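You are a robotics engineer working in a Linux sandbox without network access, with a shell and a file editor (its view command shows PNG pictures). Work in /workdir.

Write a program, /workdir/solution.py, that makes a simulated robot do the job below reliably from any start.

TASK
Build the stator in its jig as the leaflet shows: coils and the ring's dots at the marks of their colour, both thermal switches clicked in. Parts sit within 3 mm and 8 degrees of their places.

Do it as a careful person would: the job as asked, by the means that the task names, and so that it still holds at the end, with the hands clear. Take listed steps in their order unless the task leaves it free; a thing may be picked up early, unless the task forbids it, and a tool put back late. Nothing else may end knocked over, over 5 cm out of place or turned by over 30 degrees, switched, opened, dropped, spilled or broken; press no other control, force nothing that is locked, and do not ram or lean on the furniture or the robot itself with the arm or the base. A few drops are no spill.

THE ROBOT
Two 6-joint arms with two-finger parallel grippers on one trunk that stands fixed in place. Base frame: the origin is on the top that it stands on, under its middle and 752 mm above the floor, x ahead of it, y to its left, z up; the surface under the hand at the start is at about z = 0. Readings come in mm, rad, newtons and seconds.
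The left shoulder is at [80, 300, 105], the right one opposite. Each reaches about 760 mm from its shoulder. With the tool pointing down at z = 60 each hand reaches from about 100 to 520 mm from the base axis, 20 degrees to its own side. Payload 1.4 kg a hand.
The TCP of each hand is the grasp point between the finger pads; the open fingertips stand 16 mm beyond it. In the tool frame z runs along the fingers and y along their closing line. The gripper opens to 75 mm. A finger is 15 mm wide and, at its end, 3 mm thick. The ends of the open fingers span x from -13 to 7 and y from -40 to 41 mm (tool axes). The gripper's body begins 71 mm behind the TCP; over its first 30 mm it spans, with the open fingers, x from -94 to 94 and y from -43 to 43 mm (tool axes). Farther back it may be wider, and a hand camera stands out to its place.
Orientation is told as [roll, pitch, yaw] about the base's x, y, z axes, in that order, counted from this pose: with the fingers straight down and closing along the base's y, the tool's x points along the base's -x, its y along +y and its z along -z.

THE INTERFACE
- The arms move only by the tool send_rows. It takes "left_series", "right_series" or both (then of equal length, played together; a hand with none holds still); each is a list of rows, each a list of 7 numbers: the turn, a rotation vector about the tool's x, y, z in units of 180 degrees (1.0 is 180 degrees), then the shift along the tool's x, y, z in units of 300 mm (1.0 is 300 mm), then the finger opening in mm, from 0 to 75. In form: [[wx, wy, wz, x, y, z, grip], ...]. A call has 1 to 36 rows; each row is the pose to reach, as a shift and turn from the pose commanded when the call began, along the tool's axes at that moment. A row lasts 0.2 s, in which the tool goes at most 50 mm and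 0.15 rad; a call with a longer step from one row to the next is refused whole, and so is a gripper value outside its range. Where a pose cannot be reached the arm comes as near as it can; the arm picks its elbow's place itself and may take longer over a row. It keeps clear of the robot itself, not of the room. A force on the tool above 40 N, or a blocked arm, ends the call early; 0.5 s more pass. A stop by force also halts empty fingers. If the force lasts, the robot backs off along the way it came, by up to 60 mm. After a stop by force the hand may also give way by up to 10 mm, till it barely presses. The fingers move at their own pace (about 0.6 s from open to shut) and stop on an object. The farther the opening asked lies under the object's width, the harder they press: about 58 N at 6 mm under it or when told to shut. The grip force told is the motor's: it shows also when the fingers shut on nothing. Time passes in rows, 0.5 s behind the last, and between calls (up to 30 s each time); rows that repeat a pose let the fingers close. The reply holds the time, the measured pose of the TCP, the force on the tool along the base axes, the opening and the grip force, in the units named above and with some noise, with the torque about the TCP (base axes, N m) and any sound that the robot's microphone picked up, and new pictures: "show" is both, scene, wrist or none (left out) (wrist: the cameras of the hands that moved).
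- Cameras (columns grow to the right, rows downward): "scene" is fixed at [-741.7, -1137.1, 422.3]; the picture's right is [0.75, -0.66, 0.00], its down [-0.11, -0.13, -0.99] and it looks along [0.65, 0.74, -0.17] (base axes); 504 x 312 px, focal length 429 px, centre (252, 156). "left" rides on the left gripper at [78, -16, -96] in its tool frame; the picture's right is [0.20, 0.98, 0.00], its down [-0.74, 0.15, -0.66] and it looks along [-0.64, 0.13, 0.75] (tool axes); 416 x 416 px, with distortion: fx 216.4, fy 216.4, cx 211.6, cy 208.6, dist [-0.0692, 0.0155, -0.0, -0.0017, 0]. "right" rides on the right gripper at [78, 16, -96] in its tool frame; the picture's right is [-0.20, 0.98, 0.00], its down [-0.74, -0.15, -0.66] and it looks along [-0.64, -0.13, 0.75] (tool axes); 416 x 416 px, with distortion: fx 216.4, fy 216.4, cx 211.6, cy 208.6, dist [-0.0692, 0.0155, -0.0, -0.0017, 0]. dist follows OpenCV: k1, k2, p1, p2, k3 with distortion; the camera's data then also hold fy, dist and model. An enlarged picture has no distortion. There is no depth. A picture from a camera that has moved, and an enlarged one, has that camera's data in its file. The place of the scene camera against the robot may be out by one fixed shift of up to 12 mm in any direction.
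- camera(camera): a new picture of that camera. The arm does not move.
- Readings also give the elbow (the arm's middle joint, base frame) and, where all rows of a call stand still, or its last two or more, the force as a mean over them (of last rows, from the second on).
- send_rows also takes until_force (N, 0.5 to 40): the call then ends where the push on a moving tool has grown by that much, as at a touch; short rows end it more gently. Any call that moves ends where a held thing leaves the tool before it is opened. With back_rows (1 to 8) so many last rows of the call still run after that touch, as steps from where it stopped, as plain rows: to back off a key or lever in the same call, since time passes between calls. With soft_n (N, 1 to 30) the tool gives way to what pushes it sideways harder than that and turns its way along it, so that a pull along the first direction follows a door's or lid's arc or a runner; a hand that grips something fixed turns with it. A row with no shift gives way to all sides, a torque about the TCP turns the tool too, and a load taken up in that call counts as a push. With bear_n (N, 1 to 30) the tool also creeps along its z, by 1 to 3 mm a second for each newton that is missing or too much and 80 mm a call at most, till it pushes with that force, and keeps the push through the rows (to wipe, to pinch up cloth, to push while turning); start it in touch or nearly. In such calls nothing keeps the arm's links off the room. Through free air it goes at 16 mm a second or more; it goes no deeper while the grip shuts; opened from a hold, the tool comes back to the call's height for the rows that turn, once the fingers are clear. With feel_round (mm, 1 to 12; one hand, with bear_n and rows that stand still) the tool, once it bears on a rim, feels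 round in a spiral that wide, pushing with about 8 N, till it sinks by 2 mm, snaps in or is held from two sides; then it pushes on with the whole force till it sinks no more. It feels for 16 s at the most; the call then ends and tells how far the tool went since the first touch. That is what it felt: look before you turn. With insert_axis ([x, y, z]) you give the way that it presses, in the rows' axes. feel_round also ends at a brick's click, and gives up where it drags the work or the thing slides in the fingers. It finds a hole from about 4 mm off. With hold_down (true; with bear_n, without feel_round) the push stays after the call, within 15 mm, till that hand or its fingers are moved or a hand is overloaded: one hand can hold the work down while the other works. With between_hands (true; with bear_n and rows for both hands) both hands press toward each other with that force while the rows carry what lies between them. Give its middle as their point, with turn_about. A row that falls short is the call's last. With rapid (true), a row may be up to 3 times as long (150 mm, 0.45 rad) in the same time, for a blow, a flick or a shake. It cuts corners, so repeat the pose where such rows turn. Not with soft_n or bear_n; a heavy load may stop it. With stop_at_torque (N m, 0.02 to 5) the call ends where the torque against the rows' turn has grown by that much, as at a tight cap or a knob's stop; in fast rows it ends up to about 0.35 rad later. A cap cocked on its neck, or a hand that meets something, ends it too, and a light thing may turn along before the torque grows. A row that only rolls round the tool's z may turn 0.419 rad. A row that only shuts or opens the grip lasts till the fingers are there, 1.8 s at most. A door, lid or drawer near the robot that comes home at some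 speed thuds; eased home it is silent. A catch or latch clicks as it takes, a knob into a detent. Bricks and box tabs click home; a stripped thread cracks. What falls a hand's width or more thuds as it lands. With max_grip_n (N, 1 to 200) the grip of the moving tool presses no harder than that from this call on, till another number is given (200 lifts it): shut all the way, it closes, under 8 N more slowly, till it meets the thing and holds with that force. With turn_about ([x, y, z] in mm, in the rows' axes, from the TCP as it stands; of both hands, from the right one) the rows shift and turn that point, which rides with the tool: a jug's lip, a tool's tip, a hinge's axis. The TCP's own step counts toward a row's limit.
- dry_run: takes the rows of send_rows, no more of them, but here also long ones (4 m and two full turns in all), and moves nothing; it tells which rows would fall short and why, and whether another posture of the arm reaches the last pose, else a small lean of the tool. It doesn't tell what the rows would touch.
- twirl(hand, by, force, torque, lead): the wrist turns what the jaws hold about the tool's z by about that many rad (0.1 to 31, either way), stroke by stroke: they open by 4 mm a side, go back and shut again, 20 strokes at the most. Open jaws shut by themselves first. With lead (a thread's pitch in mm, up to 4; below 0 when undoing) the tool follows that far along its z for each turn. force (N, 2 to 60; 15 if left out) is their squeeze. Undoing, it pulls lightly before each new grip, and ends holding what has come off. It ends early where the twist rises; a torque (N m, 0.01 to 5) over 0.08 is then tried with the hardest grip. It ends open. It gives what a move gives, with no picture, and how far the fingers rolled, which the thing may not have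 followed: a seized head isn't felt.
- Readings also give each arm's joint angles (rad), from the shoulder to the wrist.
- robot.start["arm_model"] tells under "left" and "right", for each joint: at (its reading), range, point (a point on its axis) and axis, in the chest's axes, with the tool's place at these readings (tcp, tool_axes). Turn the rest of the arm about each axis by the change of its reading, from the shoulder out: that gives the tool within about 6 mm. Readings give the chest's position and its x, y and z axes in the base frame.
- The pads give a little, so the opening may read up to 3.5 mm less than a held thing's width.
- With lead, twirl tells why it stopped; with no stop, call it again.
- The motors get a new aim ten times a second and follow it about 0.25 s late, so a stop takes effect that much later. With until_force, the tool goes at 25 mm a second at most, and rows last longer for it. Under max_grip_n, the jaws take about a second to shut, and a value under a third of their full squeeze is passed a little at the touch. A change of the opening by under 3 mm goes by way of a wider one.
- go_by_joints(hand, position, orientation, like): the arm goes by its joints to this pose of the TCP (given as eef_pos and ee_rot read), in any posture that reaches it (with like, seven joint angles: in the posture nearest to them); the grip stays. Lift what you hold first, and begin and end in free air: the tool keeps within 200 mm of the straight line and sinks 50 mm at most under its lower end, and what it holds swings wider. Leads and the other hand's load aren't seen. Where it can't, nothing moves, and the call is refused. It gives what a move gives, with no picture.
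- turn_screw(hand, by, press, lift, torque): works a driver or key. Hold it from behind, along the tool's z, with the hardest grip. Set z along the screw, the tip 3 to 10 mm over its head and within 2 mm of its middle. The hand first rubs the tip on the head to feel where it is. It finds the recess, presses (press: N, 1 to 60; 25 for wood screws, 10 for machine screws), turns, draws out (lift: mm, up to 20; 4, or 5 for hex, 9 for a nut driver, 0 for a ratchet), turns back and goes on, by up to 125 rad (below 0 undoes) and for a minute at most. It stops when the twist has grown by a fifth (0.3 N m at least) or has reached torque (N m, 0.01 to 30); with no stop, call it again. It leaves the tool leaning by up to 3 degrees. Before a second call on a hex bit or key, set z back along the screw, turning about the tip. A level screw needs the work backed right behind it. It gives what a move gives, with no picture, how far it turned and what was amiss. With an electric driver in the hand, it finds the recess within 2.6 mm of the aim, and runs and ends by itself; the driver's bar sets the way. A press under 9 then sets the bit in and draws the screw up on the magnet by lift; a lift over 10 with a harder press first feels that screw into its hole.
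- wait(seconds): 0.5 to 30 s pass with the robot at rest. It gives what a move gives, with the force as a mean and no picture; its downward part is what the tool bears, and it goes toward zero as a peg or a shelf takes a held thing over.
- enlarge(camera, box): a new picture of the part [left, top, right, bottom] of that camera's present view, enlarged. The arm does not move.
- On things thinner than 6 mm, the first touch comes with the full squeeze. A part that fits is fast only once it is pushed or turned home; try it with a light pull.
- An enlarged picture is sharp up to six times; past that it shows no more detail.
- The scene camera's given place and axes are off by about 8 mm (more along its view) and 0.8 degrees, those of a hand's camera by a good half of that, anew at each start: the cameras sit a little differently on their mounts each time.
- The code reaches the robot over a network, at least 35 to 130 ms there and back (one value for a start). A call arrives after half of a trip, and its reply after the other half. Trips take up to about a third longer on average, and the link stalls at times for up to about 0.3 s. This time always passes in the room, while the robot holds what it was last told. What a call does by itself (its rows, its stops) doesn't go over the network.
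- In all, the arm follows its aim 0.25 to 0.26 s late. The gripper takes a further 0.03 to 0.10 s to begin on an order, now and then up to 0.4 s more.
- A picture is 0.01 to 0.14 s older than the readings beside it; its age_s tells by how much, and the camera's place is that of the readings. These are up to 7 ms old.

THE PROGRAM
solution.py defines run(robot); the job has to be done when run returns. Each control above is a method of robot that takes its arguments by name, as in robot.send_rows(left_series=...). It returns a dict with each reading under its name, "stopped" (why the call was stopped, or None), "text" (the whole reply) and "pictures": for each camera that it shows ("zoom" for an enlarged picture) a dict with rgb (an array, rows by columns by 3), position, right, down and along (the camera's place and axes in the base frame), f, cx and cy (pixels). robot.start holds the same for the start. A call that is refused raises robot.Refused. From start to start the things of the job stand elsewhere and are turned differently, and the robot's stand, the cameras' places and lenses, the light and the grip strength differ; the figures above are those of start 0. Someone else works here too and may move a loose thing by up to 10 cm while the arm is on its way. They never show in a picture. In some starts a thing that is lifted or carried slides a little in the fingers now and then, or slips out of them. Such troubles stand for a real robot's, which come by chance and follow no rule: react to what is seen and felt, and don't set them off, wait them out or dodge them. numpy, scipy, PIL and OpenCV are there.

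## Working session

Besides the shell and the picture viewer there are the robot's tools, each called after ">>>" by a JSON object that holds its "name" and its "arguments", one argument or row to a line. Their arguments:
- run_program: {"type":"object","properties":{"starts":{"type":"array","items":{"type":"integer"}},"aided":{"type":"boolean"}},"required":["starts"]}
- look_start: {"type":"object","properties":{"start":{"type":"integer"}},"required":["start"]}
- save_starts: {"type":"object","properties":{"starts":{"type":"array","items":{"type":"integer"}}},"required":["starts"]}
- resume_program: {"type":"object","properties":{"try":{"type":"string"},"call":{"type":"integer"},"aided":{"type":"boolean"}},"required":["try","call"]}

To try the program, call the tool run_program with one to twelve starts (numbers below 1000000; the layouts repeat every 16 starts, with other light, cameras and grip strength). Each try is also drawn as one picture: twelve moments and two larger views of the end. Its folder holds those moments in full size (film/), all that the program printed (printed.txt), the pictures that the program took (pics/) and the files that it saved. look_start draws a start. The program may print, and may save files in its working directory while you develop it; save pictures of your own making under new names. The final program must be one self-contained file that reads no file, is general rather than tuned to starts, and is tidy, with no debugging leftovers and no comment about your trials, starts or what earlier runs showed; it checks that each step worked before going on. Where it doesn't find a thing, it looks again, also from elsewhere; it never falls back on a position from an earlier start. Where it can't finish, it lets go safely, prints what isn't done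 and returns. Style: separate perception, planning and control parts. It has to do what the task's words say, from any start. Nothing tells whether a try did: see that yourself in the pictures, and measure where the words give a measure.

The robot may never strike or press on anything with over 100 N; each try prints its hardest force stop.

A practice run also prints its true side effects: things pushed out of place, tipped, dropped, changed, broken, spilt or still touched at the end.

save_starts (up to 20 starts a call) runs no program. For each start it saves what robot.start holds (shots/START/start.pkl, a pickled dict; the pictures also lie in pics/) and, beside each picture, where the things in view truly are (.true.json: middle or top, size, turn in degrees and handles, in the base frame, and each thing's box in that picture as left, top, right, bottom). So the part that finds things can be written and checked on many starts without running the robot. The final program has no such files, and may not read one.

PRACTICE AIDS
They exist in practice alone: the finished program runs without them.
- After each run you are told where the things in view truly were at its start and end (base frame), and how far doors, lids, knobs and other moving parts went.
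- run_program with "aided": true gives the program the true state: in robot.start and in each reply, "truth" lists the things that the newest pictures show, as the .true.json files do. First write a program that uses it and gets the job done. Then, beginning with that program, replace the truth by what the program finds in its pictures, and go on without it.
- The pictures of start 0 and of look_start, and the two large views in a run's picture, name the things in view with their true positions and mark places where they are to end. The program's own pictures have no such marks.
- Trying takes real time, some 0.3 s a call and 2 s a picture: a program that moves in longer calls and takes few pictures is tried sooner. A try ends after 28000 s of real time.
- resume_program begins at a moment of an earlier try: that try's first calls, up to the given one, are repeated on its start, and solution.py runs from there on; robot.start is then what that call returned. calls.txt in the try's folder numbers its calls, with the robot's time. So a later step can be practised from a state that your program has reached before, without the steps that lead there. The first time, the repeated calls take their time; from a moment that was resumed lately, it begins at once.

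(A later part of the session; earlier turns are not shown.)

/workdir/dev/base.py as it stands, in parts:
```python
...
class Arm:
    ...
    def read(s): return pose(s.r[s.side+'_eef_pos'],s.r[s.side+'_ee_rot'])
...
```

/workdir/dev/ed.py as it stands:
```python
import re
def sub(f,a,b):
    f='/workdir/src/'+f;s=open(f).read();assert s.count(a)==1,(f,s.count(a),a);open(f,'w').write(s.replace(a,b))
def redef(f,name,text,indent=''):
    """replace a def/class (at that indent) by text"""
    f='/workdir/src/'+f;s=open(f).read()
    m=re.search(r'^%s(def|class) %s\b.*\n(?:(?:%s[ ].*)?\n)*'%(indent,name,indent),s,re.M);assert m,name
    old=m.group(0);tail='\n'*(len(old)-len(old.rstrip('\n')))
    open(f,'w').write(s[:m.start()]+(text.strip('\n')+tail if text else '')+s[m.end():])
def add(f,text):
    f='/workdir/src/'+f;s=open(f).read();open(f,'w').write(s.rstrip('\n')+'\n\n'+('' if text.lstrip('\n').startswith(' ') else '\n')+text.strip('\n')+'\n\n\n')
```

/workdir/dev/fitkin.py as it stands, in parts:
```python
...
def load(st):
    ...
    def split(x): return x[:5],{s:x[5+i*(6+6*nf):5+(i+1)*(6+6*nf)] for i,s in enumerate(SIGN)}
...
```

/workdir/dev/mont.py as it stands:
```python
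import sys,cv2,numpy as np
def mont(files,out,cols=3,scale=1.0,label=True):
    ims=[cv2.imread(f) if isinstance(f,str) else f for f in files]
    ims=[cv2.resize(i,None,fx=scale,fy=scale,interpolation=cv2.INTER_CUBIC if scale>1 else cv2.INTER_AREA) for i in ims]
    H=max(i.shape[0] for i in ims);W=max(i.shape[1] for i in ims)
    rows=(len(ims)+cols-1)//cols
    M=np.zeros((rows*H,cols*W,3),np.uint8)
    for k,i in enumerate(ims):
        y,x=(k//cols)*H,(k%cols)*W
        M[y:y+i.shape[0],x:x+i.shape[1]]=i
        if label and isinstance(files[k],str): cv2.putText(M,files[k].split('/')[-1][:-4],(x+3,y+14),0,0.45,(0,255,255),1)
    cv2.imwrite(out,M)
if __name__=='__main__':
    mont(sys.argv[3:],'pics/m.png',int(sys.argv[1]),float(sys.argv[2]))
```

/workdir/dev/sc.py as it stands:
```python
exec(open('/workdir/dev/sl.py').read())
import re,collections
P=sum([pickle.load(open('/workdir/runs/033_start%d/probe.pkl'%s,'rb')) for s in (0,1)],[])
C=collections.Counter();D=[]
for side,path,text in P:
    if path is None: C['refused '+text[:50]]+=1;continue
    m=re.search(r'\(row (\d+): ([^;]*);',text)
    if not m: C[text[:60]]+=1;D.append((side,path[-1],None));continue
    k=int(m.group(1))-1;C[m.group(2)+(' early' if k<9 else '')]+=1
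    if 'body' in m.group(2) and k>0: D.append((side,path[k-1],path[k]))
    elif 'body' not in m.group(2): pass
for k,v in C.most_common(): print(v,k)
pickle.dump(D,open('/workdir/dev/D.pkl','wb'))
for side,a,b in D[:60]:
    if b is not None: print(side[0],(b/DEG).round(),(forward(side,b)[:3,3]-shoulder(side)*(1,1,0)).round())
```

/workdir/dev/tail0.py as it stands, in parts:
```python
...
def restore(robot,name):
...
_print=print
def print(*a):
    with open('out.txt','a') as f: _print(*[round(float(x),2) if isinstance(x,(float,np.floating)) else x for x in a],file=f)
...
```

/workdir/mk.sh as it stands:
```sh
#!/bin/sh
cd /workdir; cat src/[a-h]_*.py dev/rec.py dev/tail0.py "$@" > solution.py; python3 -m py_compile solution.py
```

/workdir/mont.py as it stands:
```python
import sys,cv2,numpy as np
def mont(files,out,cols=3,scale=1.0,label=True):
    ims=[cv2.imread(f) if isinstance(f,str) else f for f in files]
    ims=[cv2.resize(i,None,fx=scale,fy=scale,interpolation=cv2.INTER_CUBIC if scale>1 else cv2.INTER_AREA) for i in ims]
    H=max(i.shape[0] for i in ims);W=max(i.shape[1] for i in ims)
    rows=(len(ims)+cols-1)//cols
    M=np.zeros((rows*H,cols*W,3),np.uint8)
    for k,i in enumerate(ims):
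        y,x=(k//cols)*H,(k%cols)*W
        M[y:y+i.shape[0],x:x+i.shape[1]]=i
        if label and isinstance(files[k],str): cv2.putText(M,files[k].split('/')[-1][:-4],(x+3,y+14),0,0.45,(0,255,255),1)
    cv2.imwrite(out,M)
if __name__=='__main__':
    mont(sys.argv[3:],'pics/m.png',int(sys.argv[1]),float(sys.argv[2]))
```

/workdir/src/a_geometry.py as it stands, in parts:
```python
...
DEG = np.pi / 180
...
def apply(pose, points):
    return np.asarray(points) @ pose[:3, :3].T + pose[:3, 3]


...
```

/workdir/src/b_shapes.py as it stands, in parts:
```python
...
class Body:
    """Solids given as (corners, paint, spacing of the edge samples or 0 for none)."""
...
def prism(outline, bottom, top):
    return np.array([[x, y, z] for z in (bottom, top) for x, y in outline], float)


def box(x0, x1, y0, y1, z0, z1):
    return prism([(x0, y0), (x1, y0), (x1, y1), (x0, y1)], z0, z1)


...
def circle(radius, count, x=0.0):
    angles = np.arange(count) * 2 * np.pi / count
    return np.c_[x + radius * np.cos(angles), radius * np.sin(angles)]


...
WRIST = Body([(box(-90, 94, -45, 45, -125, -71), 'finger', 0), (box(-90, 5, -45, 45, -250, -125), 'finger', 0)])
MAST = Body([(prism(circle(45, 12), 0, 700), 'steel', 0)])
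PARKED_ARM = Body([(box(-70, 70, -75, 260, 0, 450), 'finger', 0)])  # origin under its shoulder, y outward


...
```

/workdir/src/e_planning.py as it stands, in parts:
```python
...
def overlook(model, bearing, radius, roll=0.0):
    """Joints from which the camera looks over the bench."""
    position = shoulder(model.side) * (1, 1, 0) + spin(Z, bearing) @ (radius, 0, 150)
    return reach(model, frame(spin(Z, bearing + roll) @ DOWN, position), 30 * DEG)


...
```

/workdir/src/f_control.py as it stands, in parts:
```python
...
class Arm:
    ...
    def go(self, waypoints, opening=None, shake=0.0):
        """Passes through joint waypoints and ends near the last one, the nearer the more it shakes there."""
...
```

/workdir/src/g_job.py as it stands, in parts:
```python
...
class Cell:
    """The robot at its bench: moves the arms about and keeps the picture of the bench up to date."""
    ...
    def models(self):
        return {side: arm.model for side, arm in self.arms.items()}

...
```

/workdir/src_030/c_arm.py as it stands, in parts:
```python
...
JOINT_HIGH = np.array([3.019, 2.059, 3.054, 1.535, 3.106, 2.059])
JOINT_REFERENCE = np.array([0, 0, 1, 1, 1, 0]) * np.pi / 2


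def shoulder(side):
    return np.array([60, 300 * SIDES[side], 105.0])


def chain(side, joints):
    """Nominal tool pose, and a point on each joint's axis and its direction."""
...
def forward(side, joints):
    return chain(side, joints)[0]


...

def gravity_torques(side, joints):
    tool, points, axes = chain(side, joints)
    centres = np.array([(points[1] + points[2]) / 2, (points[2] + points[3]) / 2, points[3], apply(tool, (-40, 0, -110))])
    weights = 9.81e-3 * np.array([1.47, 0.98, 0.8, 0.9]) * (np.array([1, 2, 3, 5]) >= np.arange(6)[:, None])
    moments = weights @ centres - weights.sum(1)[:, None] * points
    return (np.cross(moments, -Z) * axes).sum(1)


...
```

View /workdir/runs/034_start0/film.png

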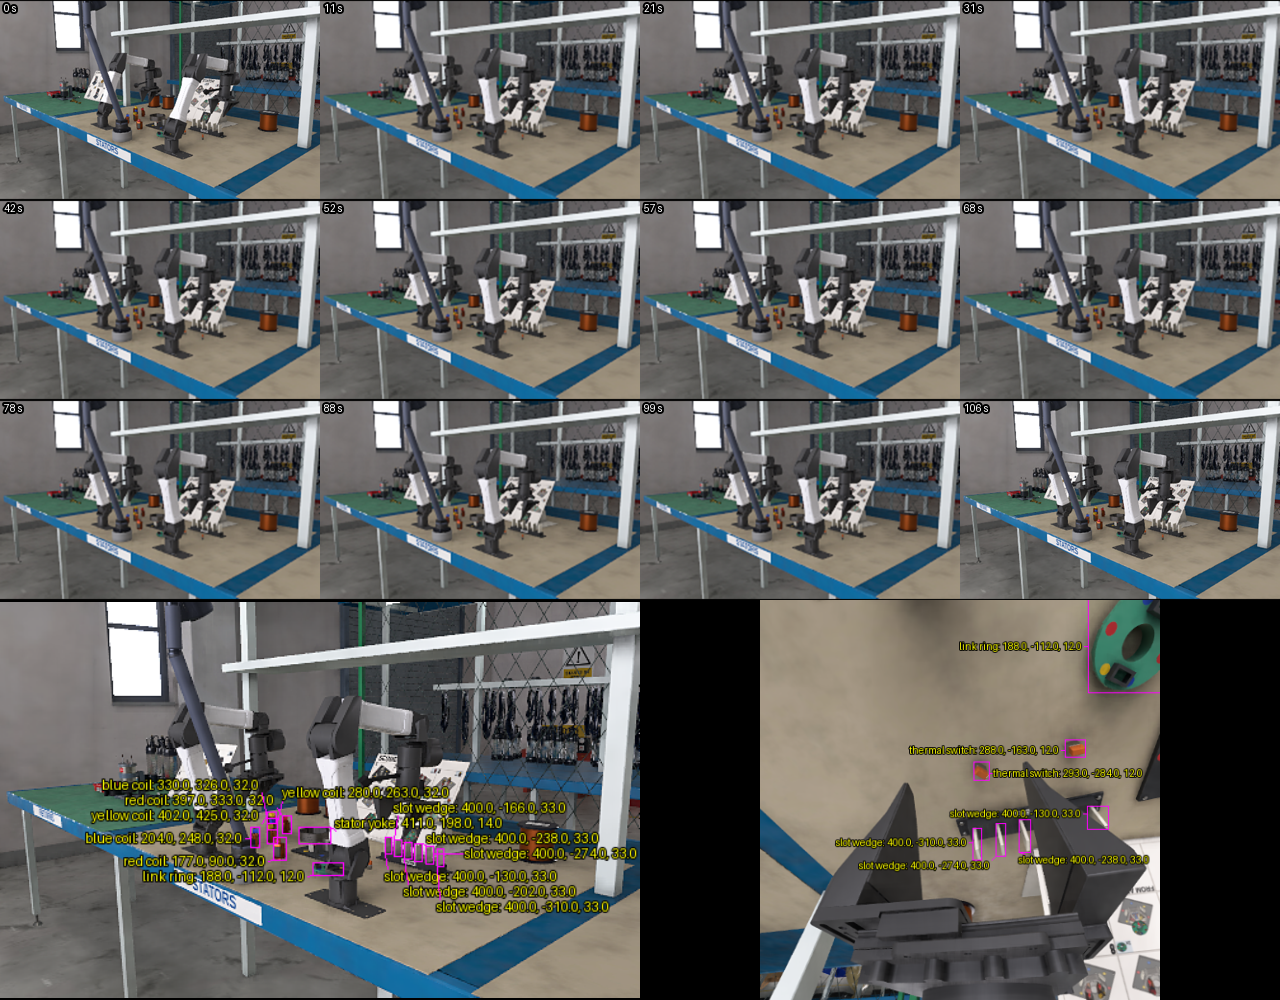

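```bash
cd /workdir && sed -e "s#/workdir/runs/033_start%d/probe.pkl'%s,'rb')) for s in (0,1)#/workdir/runs/034_start%d/probe.pkl'%s,'rb')) for s in (0,)#" -e 's#dev/D.pkl#dev/D2.pkl#' -e 's/D\[:60\]/D[:0]/' dev/sc.py > dev/sc4.py; python3 dev/sc4.py; cat > dev/sc5.py <<'EOF'
exec(open('/workdir/dev/sl.py').read())
D=pickle.load(open('/workdir/dev/D2.pkl','rb'))
im=np.full((900,1500,3),255,np.uint8)
for side,a,b in D:
    if b is None or np.linalg.norm(forward(side,a)[:3,3]-forward(side,b)[:3,3])>15: continue
    t,p,ax=chain(side,a)
    for k,(pt,c) in enumerate(((apply(t,(-44,0,-166)),(0,0,255)),(p[3],(255,0,0)),(apply(t,(-20,0,-80)),(0,160,0)))):
        cv2.circle(im,(int(250+500*k+pt[0]*1.2),int(250-pt[1]*1.2)),2,c if side=='left' else (0,0,0),-1)
        cv2.circle(im,(int(250+500*k+pt[0]*1.2),int(890-pt[2]*1.0)),2,c if side=='left' else (0,0,0),-1)
for k in range(3): cv2.circle(im,(250+500*k,250),54,(128,128,128),1);cv2.line(im,(250+500*k,0),(250+500*k,900),(200,200,200))
cv2.imwrite('/workdir/pics/m.png',im)
EOF
python3 dev/sc5.py
```

```text
226 the arm would meet the robot's body
162 the arm would meet the robot's body early
148 every row is in reach
17 joint 6 at its end (1 is at the shoulder) early
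13 joint 6 at its end (1 is at the shoulder)
2 the arm would meet the other arm
1 joint 4, 6 at its end (1 is at the shoulder) early
```

View /workdir/pics/m.png

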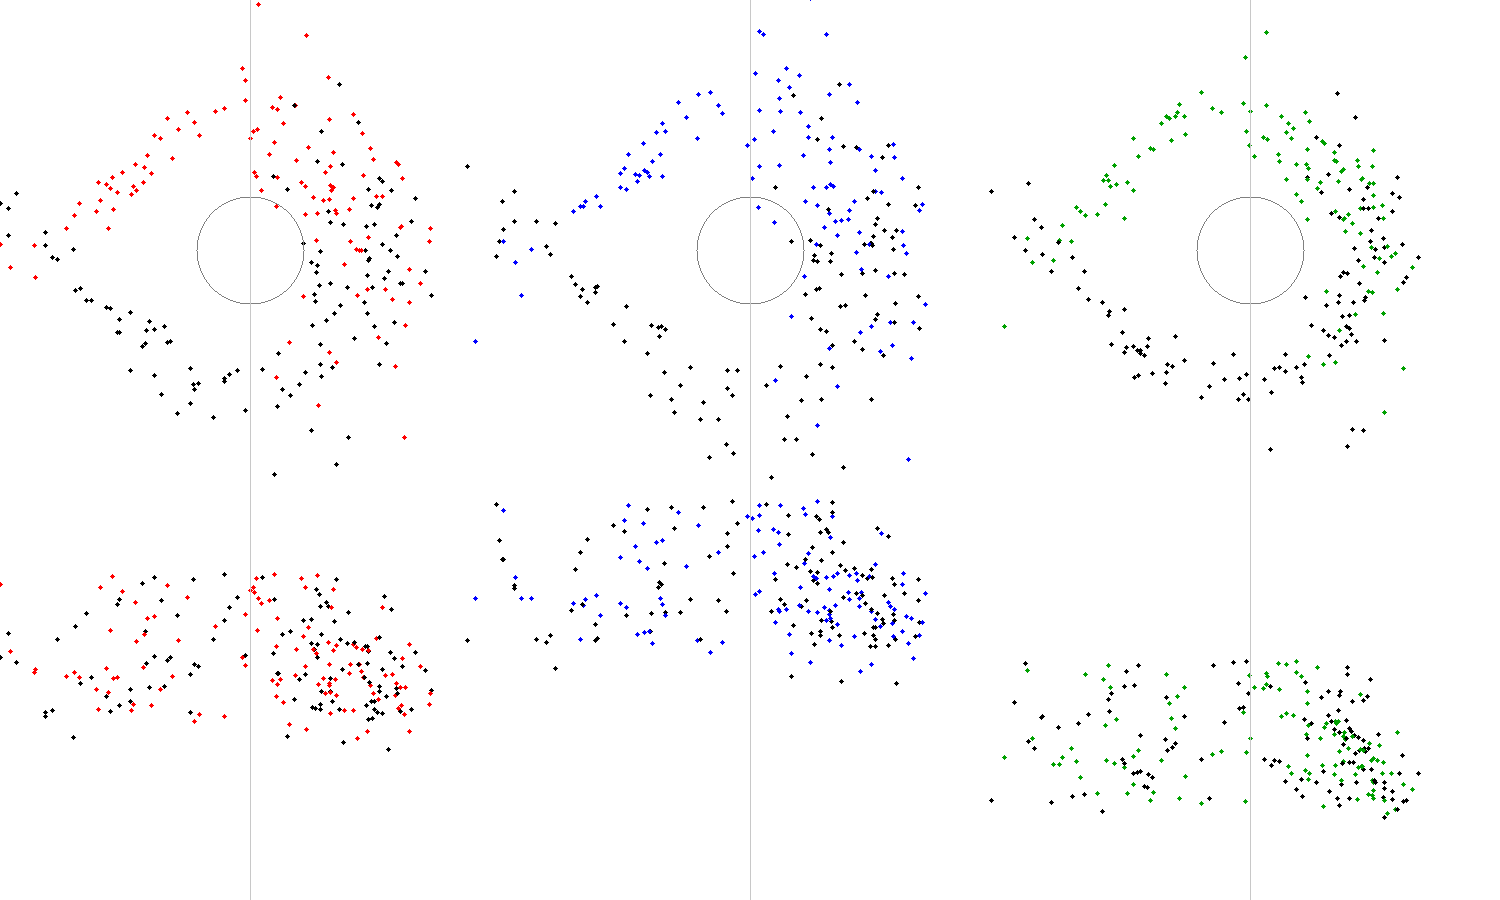

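```bash
cd /workdir && cat > dev/sc6.py <<'EOF'
exec(open('/workdir/dev/sl.py').read())
from scipy.optimize import least_squares
D=pickle.load(open('/workdir/dev/D.pkl','rb'))+pickle.load(open('/workdir/dev/D2.pkl','rb'))
rows=[];kind=[]
for side,a,b in D:
    if b is None: rows.append(chain('left',a)[:2]);kind.append(0)
    elif np.linalg.norm(forward(side,a)[:3,3]-forward(side,b)[:3,3])<15: rows.append(chain('left',(a+b)/2)[:2]);kind.append(1)
T=np.array([r[0] for r in rows]);Pj=np.array([r[1] for r in rows]);kind=np.array(kind);print(len(T),kind.sum())
def seg(p,a,b):
    d=b-a;t=np.clip(((p-a)*d).sum(-1)/(d*d).sum(-1),0,1);return np.linalg.norm(p-a-t[...,None]*d,axis=-1)
S0=np.array([[0,40,0,12],[0,-40,0,12],[-10,46,-65,22],[-10,-46,-65,22],[82,-19,-120,22],[-55,0,-80,55],[-50,0,-175,40]],float)
def sbox(p,c,h):
    d=abs(p-c)-h;return np.linalg.norm(np.maximum(d,0),axis=-1)+np.minimum(d.max(-1),0)
names='ru rs sz bhx bhy bh fx fr fh mx0 mx1 rm rfore'.split()
x0=np.r_[S0.ravel(),42,45,115,40,100,64, 30,50,70, 30,-100,22, 35]
def dists(x):
    S=x[:S0.size].reshape(-1,4);ru,rs,sz,bhx,bhy,bh,fx,fr,fh,mx0,mx1,rm,rf=x[S0.size:]
    p=np.einsum('nij,kj->nki',T[:,:3,:3],S[:,:3])+T[:,None,:3,3]
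    fore=Pj[:,None,3]+(Pj[:,None,2]-Pj[:,None,3])*np.linspace(0,1,6)[:,None]
    p=np.concatenate([p,fore],1);R=np.r_[S[:,3],[rf]*6]
    base=sbox(p,np.array([60,300,0]),np.array([bhx,bhy,bh]))
    sh=np.linalg.norm(p-Pj[:,None,1]*(1,1,0)-(0,0,sz),axis=-1)-rs
    up=seg(p,Pj[:,None,1],Pj[:,None,2])-ru;up[:,len(S):]=999
    foot=seg(p,np.array([fx,0,-50.]),np.array([fx,0,fh-fr]))-fr
    mast=seg(p,np.array([mx0,0,0.]),np.array([mx1,0,500.]))-rm
    return np.stack([base,sh,up,foot,mast],1)-R
def res(x):
    d=dists(x).min((1,2));return np.r_[np.where(kind==1,d,np.minimum(d,0)),(x-x0)*np.r_[[.5]*S0.size,[.2]*len(names)]]
r=least_squares(res,x0,loss='soft_l1',f_scale=8);x=r.x
print(x[:S0.size].reshape(-1,4).round(),dict(zip(names,x[S0.size:].round().tolist())))
d=dists(x);m=d.min((1,2));which=d.reshape(len(d),-1).argmin(1);K=d.shape[2]
for b in range(5):
    s=(which//K==b)&(kind==1)
    if s.any(): print(b,s.sum(),np.percentile(m[s],[0,1,5,25,50,75,95,99,100]).round(),np.bincount(which[s]%K))
print(np.percentile(m[kind==0],[0,1,5,25]))
for i in np.argsort(-m*kind)[:12]: print(m[i].round(),divmod(int(which[i]),K),T[i,:3,3].round(),T[i,:3,2].round(1),T[i,:3,0].round(1),Pj[i,4].round())
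EOF
python3 dev/sc6.py
```

```text
1831 1413
[[   2.   39.   -2.   22.]
 [  -2.  -36.   -3.   27.]
 [  -9.   48.  -62.   34.]
 [   0.  -51.  -63.   28.]
 [  83.  -19. -120.   30.]
 [ -45.   -2.  -74.   77.]
 [ -54.   -1. -180.   48.]] {'ru': 31.0, 'rs': 30.0, 'sz': 113.0, 'bhx': 23.0, 'bhy': 89.0, 'bh': 58.0, 'fx': -1.0, 'fr': 38.0, 'fh': 77.0, 'mx0': 42.0, 'mx1': -162.0, 'rm': 9.0, 'rfore': 54.0}
0 265 [-19. -12.  -8.  -3.   0.   4.   9.  12.  16.] [74 76 28 20 20 47]
1 286 [-13.  -8.  -6.  -2.   0.   3.   5.   7.  10.] [37 20 81 54 45 49]
2 622 [-12.  -9.  -7.  -3.   0.   3.   7.   8.  10.] [ 75  53 103  77 275  39]
3 74 [-24. -18. -14.  -3.  -1.   3.  17.  49.  58.] [ 8 27  1  4  0 33  1]
4 166 [-24. -19. -17.  -5.   0.   5.  11.  24.  27.] [ 1 13  1  5 25 79  6 22  6  6  2]
[-6.31 -1.96  0.6  10.66]
58.0 (3, 0) [  93. -117.   11.] [ 0.1  0.3 -1. ] [-1.  -0.1 -0.1] [ 122. -157.  175.]
45.0 (3, 2) [  67. -125.    9.] [ 0.2 -0.  -1. ] [-0.9  0.3 -0.2] [  67. -138.  181.]
27.0 (4, 5) [ 42. 117.  93.] [-0.   0.1 -1. ] [ 1.  0. -0.] [  6.  95. 260.]
24.0 (4, 5) [ 10. 140. 111.] [-0.   0.1 -1. ] [0.8 0.6 0. ] [-21. 103. 276.]
24.0 (3, 6) [216. 152.  19.] [ 0.7  0.3 -0.6] [0.5 0.3 0.8] [75. 83. 89.]
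23.0 (4, 5) [-32. 142.  51.] [-0.  0. -1.] [0.5 0.9 0. ] [-46.  97. 216.]
18.0 (4, 5) [ 25. 141. 134.] [ 0.   0.1 -1. ] [0.6 0.8 0.1] [ -5.  89. 295.]
17.0 (4, 10) [-196.  -36.   10.] [-0.1  0.1 -1. ] [ 0.9  0.4 -0. ] [-227.  -72.  175.]
17.0 (3, 5) [133. -52.  35.] [-0.1 -0.2 -1. ] [ 0.9  0.3 -0.1] [103. -38. 204.]
17.0 (3, 5) [97. 89. 26.] [-0.3  0.1 -1. ] [ 1.   0.1 -0.3] [100.  75. 197.]
16.0 (0, 5) [161. 170.  48.] [ 0.5  0.4 -0.8] [0.6 0.5 0.6] [ 52.  86. 151.]
15.0 (4, 5) [ 13. 122.  98.] [ 0.1 -0.1 -1. ] [ 0.7  0.7 -0. ] [-30. 111. 264.]
```

```bash
cd /workdir
cat > dev/x11.py <<'EOF'
def run(robot):
    cell=Cell(robot);arm=cell.arms['right']
    arm.go([overlook(arm.model,-10*DEG,170)],30);_print(arm.reply['text']);
    q=np.array([-10,-44,142,80,90,0])*DEG
    _print(forward('right',q)[:3,3])
    arm.go([q],shake=1.5);_print(arm.reply['text'],arm.joints/DEG)
    arm.go([overlook(arm.model,-10*DEG,170)],30);_print(arm.joints/DEG,arm.command/DEG)
EOF
./mk.sh dev/x11.py; python3 - <<'EOF'
import json,glob,numpy as np
for n in range(16):
    T={}
    for f in glob.glob(f'/workdir/shots/{n}/pics/*.true.json'):
        d=json.load(open(f));d=d if isinstance(d,list) else d.get('things',d)
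        for t in d: T[(t['name'],tuple(np.round(t.get('middle',t.get('top'))[:2]).astype(int).tolist()))]=1
    print(n,' '.join(f"{k.split()[0][0]}{k.split()[-1][0]}{p[0]},{p[1]}" for k,p in sorted(T) if 'wedge' not in k),'W',[p for k,p in sorted(T) if 'wedge' in k][::5])
EOF
```

```text
Traceback (most recent call last):
  File "<stdin>", line 6, in <module>
TypeError: 'NoneType' object is not subscriptable
```

>>> {"name": "run_program", "arguments": {
  "starts": [0]
}}

```text
start 0: the program ran to its end; ended at 7 s after 5 calls; force stops 0; side effects: none; picture: runs/036_start0/film.png
truly, at the start (base frame, mm): stator yoke middle [411.0, 198.0, 14.0], turned -94.0 degrees; red coil middle [177.0, 90.0, 32.0], turned 35.0 degrees; slot wedge middle [400.0, -130.0, 33.0], turned 0.0 degrees; yellow coil middle [402.0, 425.0, 32.0], turned 76.0 degrees; slot wedge middle [400.0, -166.0, 33.0], turned 0.0 degrees; blue coil middle [204.0, 248.0, 32.0], turned 138.0 degrees; slot wedge middle [400.0, -202.0, 33.0], turned 0.0 degrees; red coil middle [397.0, 333.0, 32.0], turned -31.0 degrees; slot wedge middle [400.0, -238.0, 33.0], turned 0.0 degrees; yellow coil middle [280.0, 263.0, 32.0], turned -1.0 degrees; slot wedge middle [400.0, -274.0, 33.0], turned 0.0 degrees; blue coil middle [330.0, 326.0, 32.0], turned 78.0 degrees; slot wedge middle [400.0, -310.0, 33.0], turned 0.0 degrees; link ring middle [188.0, -112.0, 12.0], turned -120.0 degrees; thermal switch middle [293.0, -284.0, 12.0], turned 45.0 degrees; wire spool middle [700.0, -420.0, 50.0], turned -82.0 degrees
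truly, at the end (base frame, mm): stator yoke middle [411.0, 198.0, 14.0], turned -94.0 degrees; red coil middle [177.0, 90.0, 32.0], turned 35.0 degrees; slot wedge middle [400.0, -130.0, 33.0], turned 0.0 degrees; yellow coil middle [402.0, 425.0, 32.0], turned 76.0 degrees; slot wedge middle [400.0, -166.0, 33.0], turned 0.0 degrees; blue coil middle [204.0, 248.0, 32.0], turned 138.0 degrees; slot wedge middle [400.0, -202.0, 33.0], turned 0.0 degrees; red coil middle [397.0, 333.0, 32.0], turned -31.0 degrees; slot wedge middle [400.0, -238.0, 33.0], turned 0.0 degrees; yellow coil middle [280.0, 263.0, 32.0], turned -1.0 degrees; slot wedge middle [400.0, -274.0, 33.0], turned 0.0 degrees; blue coil middle [330.0, 326.0, 32.0], turned 78.0 degrees; slot wedge middle [400.0, -310.0, 33.0], turned 0.0 degrees; link ring middle [188.0, -112.0, 12.0], turned -120.0 degrees; thermal switch middle [288.0, -163.0, 12.0], turned -88.0 degrees; thermal switch middle [293.0, -284.0, 12.0], turned 45.0 degrees
t: 3.9
left_eef_pos: [391.9, 295.0, 122.4]
left_ee_rot: [-0.009, 0.026, 0.0]
left_contact_force: [-1.4, -0.6, -0.2]
left_wrist_torque: [0.01, 0.0, 0.01]
left_width: 75.2
left_finger_force: 0.0
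left_joint angles: [0.009, 0.431, 0.0, 1.312, 1.422, 1.562, 0.01]
left_elbow: [191.1, 300.4, 343.6]
right_eef_pos: [226.5, -329.0, 148.3]
right_ee_rot: [-0.004, 0.014, -0.173]
right_contact_force: [3.0, -0.1, 1.9]
right_wrist_torque: [0.04, 0.03, 0.0]
right_width: 30.4
right_finger_force: 0.0
right_joint angles: [-0.169, -0.209, 0.0, 1.922, 1.442, 1.574, 0.003]
right_elbow: [25.6, -293.7, 361.5]
right joints allow a turn about the tool's z of: [2.269, -2.269]
chest position: [0.0, 0.0, 105.1]
chest axes: [[1.0, 0.0, 0.0], [0.0, 1.0, 0.0], [0.0, 0.0, 1.0]]
[ 111.2  -309.03   78.59]
t: 5.2
left_eef_pos: [391.9, 295.0, 122.5]
left_ee_rot: [-0.009, 0.026, 0.0]
left_contact_force: [-2.2, -0.4, -0.6]
left_wrist_torque: [-0.02, 0.03, -0.02]
left_width: 75.2
left_finger_force: 0.0
left_joint angles: [0.009, 0.431, 0.0, 1.312, 1.422, 1.562, 0.01]
left_elbow: [191.1, 300.4, 343.6]
right_eef_pos: [156.5, -317.9, 113.7]
right_ee_rot: [-0.002, -0.021, -0.171]
right_contact_force: [0.9, 0.0, 1.3]
right_wrist_torque: [-0.04, 0.02, -0.02]
right_width: 30.4
right_finger_force: 0.0
right_joint angles: [-0.18, -0.532, 0.0, 2.255, 1.398, 1.573, -0.007]
right_elbow: [-50.8, -282.3, 330.4]
right hand out of reach, approached as far as the arm can: row 3 (row 3: the arm would meet the robot's body; short by 22.0 mm and 0.017 rad)
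right joints allow a turn about the tool's z of: [1.92, 0.0]
chest position: [0.0, 0.0, 105.1]
chest axes: [[1.0, 0.0, 0.0], [0.0, 1.0, 0.0], [0.0, 0.0, 1.0]] [-10.16 -30.54 129.2   80.14  90.11  -0.37]
[-10.31  -8.97 102.02  87.35  90.12  -0.23] [ -9.53 -11.32 109.11  82.79  90.22   0.59]
```

```bash
cd /workdir && python3 - <<'EOF'
import json,glob,numpy as np
d=json.load(open('/workdir/shots/4/pics/000_scene.true.json'));print(str(d)[:500])
EOF
```

```text
{'time_s': 0.0, 'things': [{'name': 'stator yoke', 'centre': [173.0, 117.0, 14.0], 'size': [102.0, 110.0, 28.0], 'yaw': -125.0, 'tilt': 0, 'foot_top_z': [0.0, 28.0], 'box': [181, 195, 233, 229]}, {'name': 'red coil', 'centre': [102.0, -30.0, 32.0], 'size': [26.0, 39.0, 63.0], 'yaw': 123.0, 'tilt': 0, 'foot_top_z': [0.0, 63.0], 'box': [275, 185, 286, 212]}, {'name': 'slot wedge', 'centre': [445.0, -92.0, 33.0], 'size': [24.0, 5.0, 58.0], 'yaw': 45.0, 'tilt': 0, 'foot_top_z': [4.0, 62.0], 'box': [
```

```bash
cd /workdir && python3 - <<'EOF'
import json,glob,numpy as np
for n in range(16):
    T={}
    for f in glob.glob(f'/workdir/shots/{n}/pics/*.true.json'):
        for t in json.load(open(f))['things']: T[(t['name'],tuple(np.round(t['centre'][:2]).astype(int).tolist()))]=1
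    print(n,' '.join(f"{k.split()[0][0]}{k.split()[-1][0]}{p[0]},{p[1]}" for k,p in sorted(T) if 'wedge' not in k),'W',[p for k,p in sorted(T) if 'wedge' in k][::5])
EOF
grep -h "^jig" runs/03[01]_*/out.txt | cut -c1-60; ls -d runs/03[01]_*
```

```text
0 bc204,248 bc330,326 lr188,-112 rc177,90 rc397,333 sy411,198 ts293,-284 ws700,-420 yc280,263 yc402,425 W [(400, -310), (400, -130)]
1 bc45,168 bc173,317 ll577,-100 lr224,-257 rc187,61 rc314,274 sy359,100 ts257,-335 yc132,60 yc392,276 W [(350, -410), (350, -230)]
2 bc201,322 bc306,401 ll578,103 lr129,-25 rc255,208 rc394,364 sy359,229 ts482,-233 yc200,107 yc248,318 W [(400, -310), (400, -130)]
3 bc156,277 bc352,298 lr198,-117 rc299,171 rc449,271 sy411,163 ts279,-296 ts314,-165 yc224,144 yc279,304 W [(400, -360), (400, -180)]
4 bc-101,35 bc-25,269 lr353,-207 rc22,114 rc102,-30 sy173,117 ts413,-294 ts462,-214 yc67,-99 yc162,386 W [(445, -92), (573, -219)]
5 bc226,406 bc233,536 ll624,139 rc107,111 rc393,439 sy390,284 ts220,-115 ts334,-197 yc239,301 yc498,439 W [(400, -260), (400, -80)]
6 bc228,248 bc293,315 ll624,-126 lr291,-186 rc171,-34 rc230,98 sy397,98 ts349,-400 yc293,189 yc300,385 W [(400, -410), (400, -230)]
7 bc151,512 bc230,352 lr272,-113 rc187,79 rc407,402 sy304,209 ws700,-420 ws720,420 yc296,343 yc415,297 W [(400, -310), (400, -130)]
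8 bc280,258 bc378,409 ll624,-96 rc206,61 rc457,259 sy410,110 ts211,-316 ts315,-253 yc196,122 yc357,308 W [(400, -410), (400, -230)]
9 bc267,129 bc304,326 lr179,-270 rc187,-7 rc301,266 sy388,147 ts257,-486 ts292,-428 yc188,174 yc470,337 W [(400, -410), (400, -230)]
10 bc140,362 bc220,411 ll573,6 rc282,189 rc374,340 sy501,339 ts307,-240 ws700,-420 yc299,266 yc504,443 W [(400, -310), (400, -130)]
11 bc307,349 lr155,-101 rc189,121 rc523,320 sy376,212 ts240,-367 ts463,-275 ws700,-420 yc212,190 yc320,500 W [(400, -310), (400, -130)]
12 bc156,180 bc303,368 ll568,-144 lr230,-190 rc459,117 sy503,281 ts270,-318 ws720,320 yc341,242 yc425,388 W [(400, -410), (400, -230)]
13 bc272,488 bc302,302 ll612,57 lr174,-105 rc368,293 sy370,185 ts133,-252 ts485,-347 yc77,141 yc264,388 W [(400, -310), (400, -130)]
14 bc58,-137 bc148,-121 lr425,-351 rc306,-192 rc313,148 sy341,-19 ts389,-488 ts475,-440 ws424,382 yc271,-132 W [(587, -233), (714, -361)]
15 bc168,373 bc286,334 rc235,98 rc406,382 sy347,201 ts176,-196 ts298,-119 ws700,-420 yc91,91 yc293,407 W [(400, -310), (400, -130)]
jig [320.47  44.43   8.  ] 90.79 ['l', 'l', 'l', 'l', 'l', '
jig [321.94  -8.09   8.  ] 90.14 ['l', 'r', 'l', 'l', 'l', '
jig [272.84 -23.9    8.  ] 135.09 ['r', 'r', 'l', 'l', 'l', 
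jig [333.63 -58.93   8.  ] 90.25 ['r', 'l', 'l', 'l', 'l', '
jig [328.32  38.41   8.  ] 89.54 ['l', 'l', 'l', 'l', 'l', '
jig [319.11 -57.58   8.  ] 90.55 ['l', 'r', 'l', 'l', 'l', '
jig [332.17 -62.14   8.  ] 89.75 ['r', 'r', 'l', 'l', 'l', '
runs/030_start0
runs/030_start1
runs/030_start16
runs/030_start5
runs/031_start14
runs/031_start2
runs/031_start3
runs/031_start4
runs/031_start6
runs/031_start7
runs/031_start8
runs/031_start9
```

```bash
cd /workdir && rm -rf src_031 && cp -r src src_031 && cat > /tmp/e1.py <<'EOF'
exec(open('/workdir/dev/ed.py').read())
sub('b_shapes.py',"""MAST = Body([(prism(circle(45, 12), 0, 700), 'steel', 0)])
PARKED_ARM = Body([(box(-70, 70, -75, 260, 0, 450), 'finger', 0)])  # origin under its shoulder, y outward
""","""MAST = Body([(prism(circle(50, 12), 0, 77), 'steel', 0),
             (np.vstack([prism(circle(20, 8, 10), 77, 77), prism(circle(20, 8, -162), 500, 500)]), 'steel', 0)])
ARM_BASE = Body([(box(-38, 38, -102, 102, 0, 20), 'plate', 0), (box(-38, 38, -40, 40, 20, 140), 'plate', 0)])
PARKED_ARM = Body([(box(-65, 65, -50, 50, 60, 440), 'finger', 0), (box(65, 290, -70, 70, 125, 470), 'finger', 0)])
""")
sub('c_arm.py',"""JOINT_REFERENCE = np.array([0, 0, 1, 1, 1, 0]) * np.pi / 2
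""","""JOINT_REFERENCE = np.array([0, 0, 1, 1, 1, 0]) * np.pi / 2
PARKING = 12 * DEG, 185  # outward bearing and radius at which an idle hand waits
""")
sub('c_arm.py',"""def gravity_torques(""","""def self_gap(side, joints, opening):
    \"\"\"How far hand and forearm, taken as balls, are from where the robot stops them short of its own body.\"\"\"
    def from_rod(a, b):
        share = np.clip((centres - a) @ (b - a) / np.sum((b - a) ** 2), 0, 1)
        return np.linalg.norm(centres - a - share[:, None] * (b - a), axis=1) - radii

    tool, points, _ = chain('left', joints)  # the right arm is its mirror image
    balls = np.array([[0, opening / 2, -2, 25], [0, -opening / 2, -2, 25], [-6, 49, -62, 33], [-3, -50, -63, 30],
                      [83, -19, -120, 30], [-45, 0, -74, 77], [-54, 0, -180, 48]])
    centres = np.vstack([apply(tool, balls[:, :3]), np.linspace(points[3], points[2], 6)])
    radii = np.r_[balls[:, 3], np.full(6, 54)]
    from_base = np.maximum(abs(abs(centres * (1, 1, 1) - (60, 0, 0)) - (0, 300, 0)) - (23, 89, 58), 0)
    elbow, wrist = np.array([(45, -297, 368), (290, -349, 390)], float)  # of the other arm, parked
    return min((np.linalg.norm(from_base, axis=1) - radii).min(), from_rod(points[1], points[2])[:len(balls)].min() - 31,
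               from_rod(np.zeros(3), 40 * Z).min() - 46, from_rod(42 * X, 500 * Z - 162 * X).min() - 17,
               from_rod(shoulder('right'), elbow).min() - 45, from_rod(elbow, wrist).min() - 45)


def gravity_torques(""")
sub('c_arm.py',"def self_gap(side, joints, opening):","def self_gap(joints, opening):")
sub('c_arm.py',"centres * (1, 1, 1) -","centres -")
EOF
python3 /tmp/e1.py && cat > /tmp/t.py <<'EOF'
exec(open('/workdir/dev/sl.py').read())
m=restore(None,sorted(glob.glob('runs/031_start7/state*.pkl'))[0]).models['right']
q=overlook(m,-12*DEG,185);print(q/DEG,chain('right',q)[1].round(),self_gap(q,75))
D=pickle.load(open('/workdir/dev/D.pkl','rb'))+pickle.load(open('/workdir/dev/D2.pkl','rb'))
g=[self_gap(b,75) for s,a,b in D if b is not None and np.linalg.norm(forward(s,a)[:3,3]-forward(s,b)[:3,3])<15]
print(np.percentile(g,[5,50,90,95,99,100]))
t=time.time();g=[self_gap(a,75) for s,a,b in D if b is None];print(np.percentile(g,[0,1,5,50]),(time.time()-t)/len(g))
for q in ([22.8,-19.3,146.9,52.6,89.1,9.7],[87.9,-34.1,146.2,37.6,89.6,1.1],[-10.16,-30.54,129.2,80.14,90.11,-0.37]): print(self_gap(np.array(q)*DEG,30))
EOF
python3 /tmp/t.py
```

```text
[-11.42  -8.75 106.59  81.39  91.5    3.37] [[  60. -300.   64.]
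 [  80. -304.  105.]
 [  40. -296.  366.]
 [ 286. -346.  392.]
 [ 287. -346.  318.]
 [ 287. -347.  283.]] 52.54559590771747
[-16.49  -4.32   1.44   3.39   6.75  14.99]
[-14.53  -8.55  -1.29  20.94] 0.0004379104769401003
-10.821065633790191
-2.055403709365784
-0.2149195862808142
```

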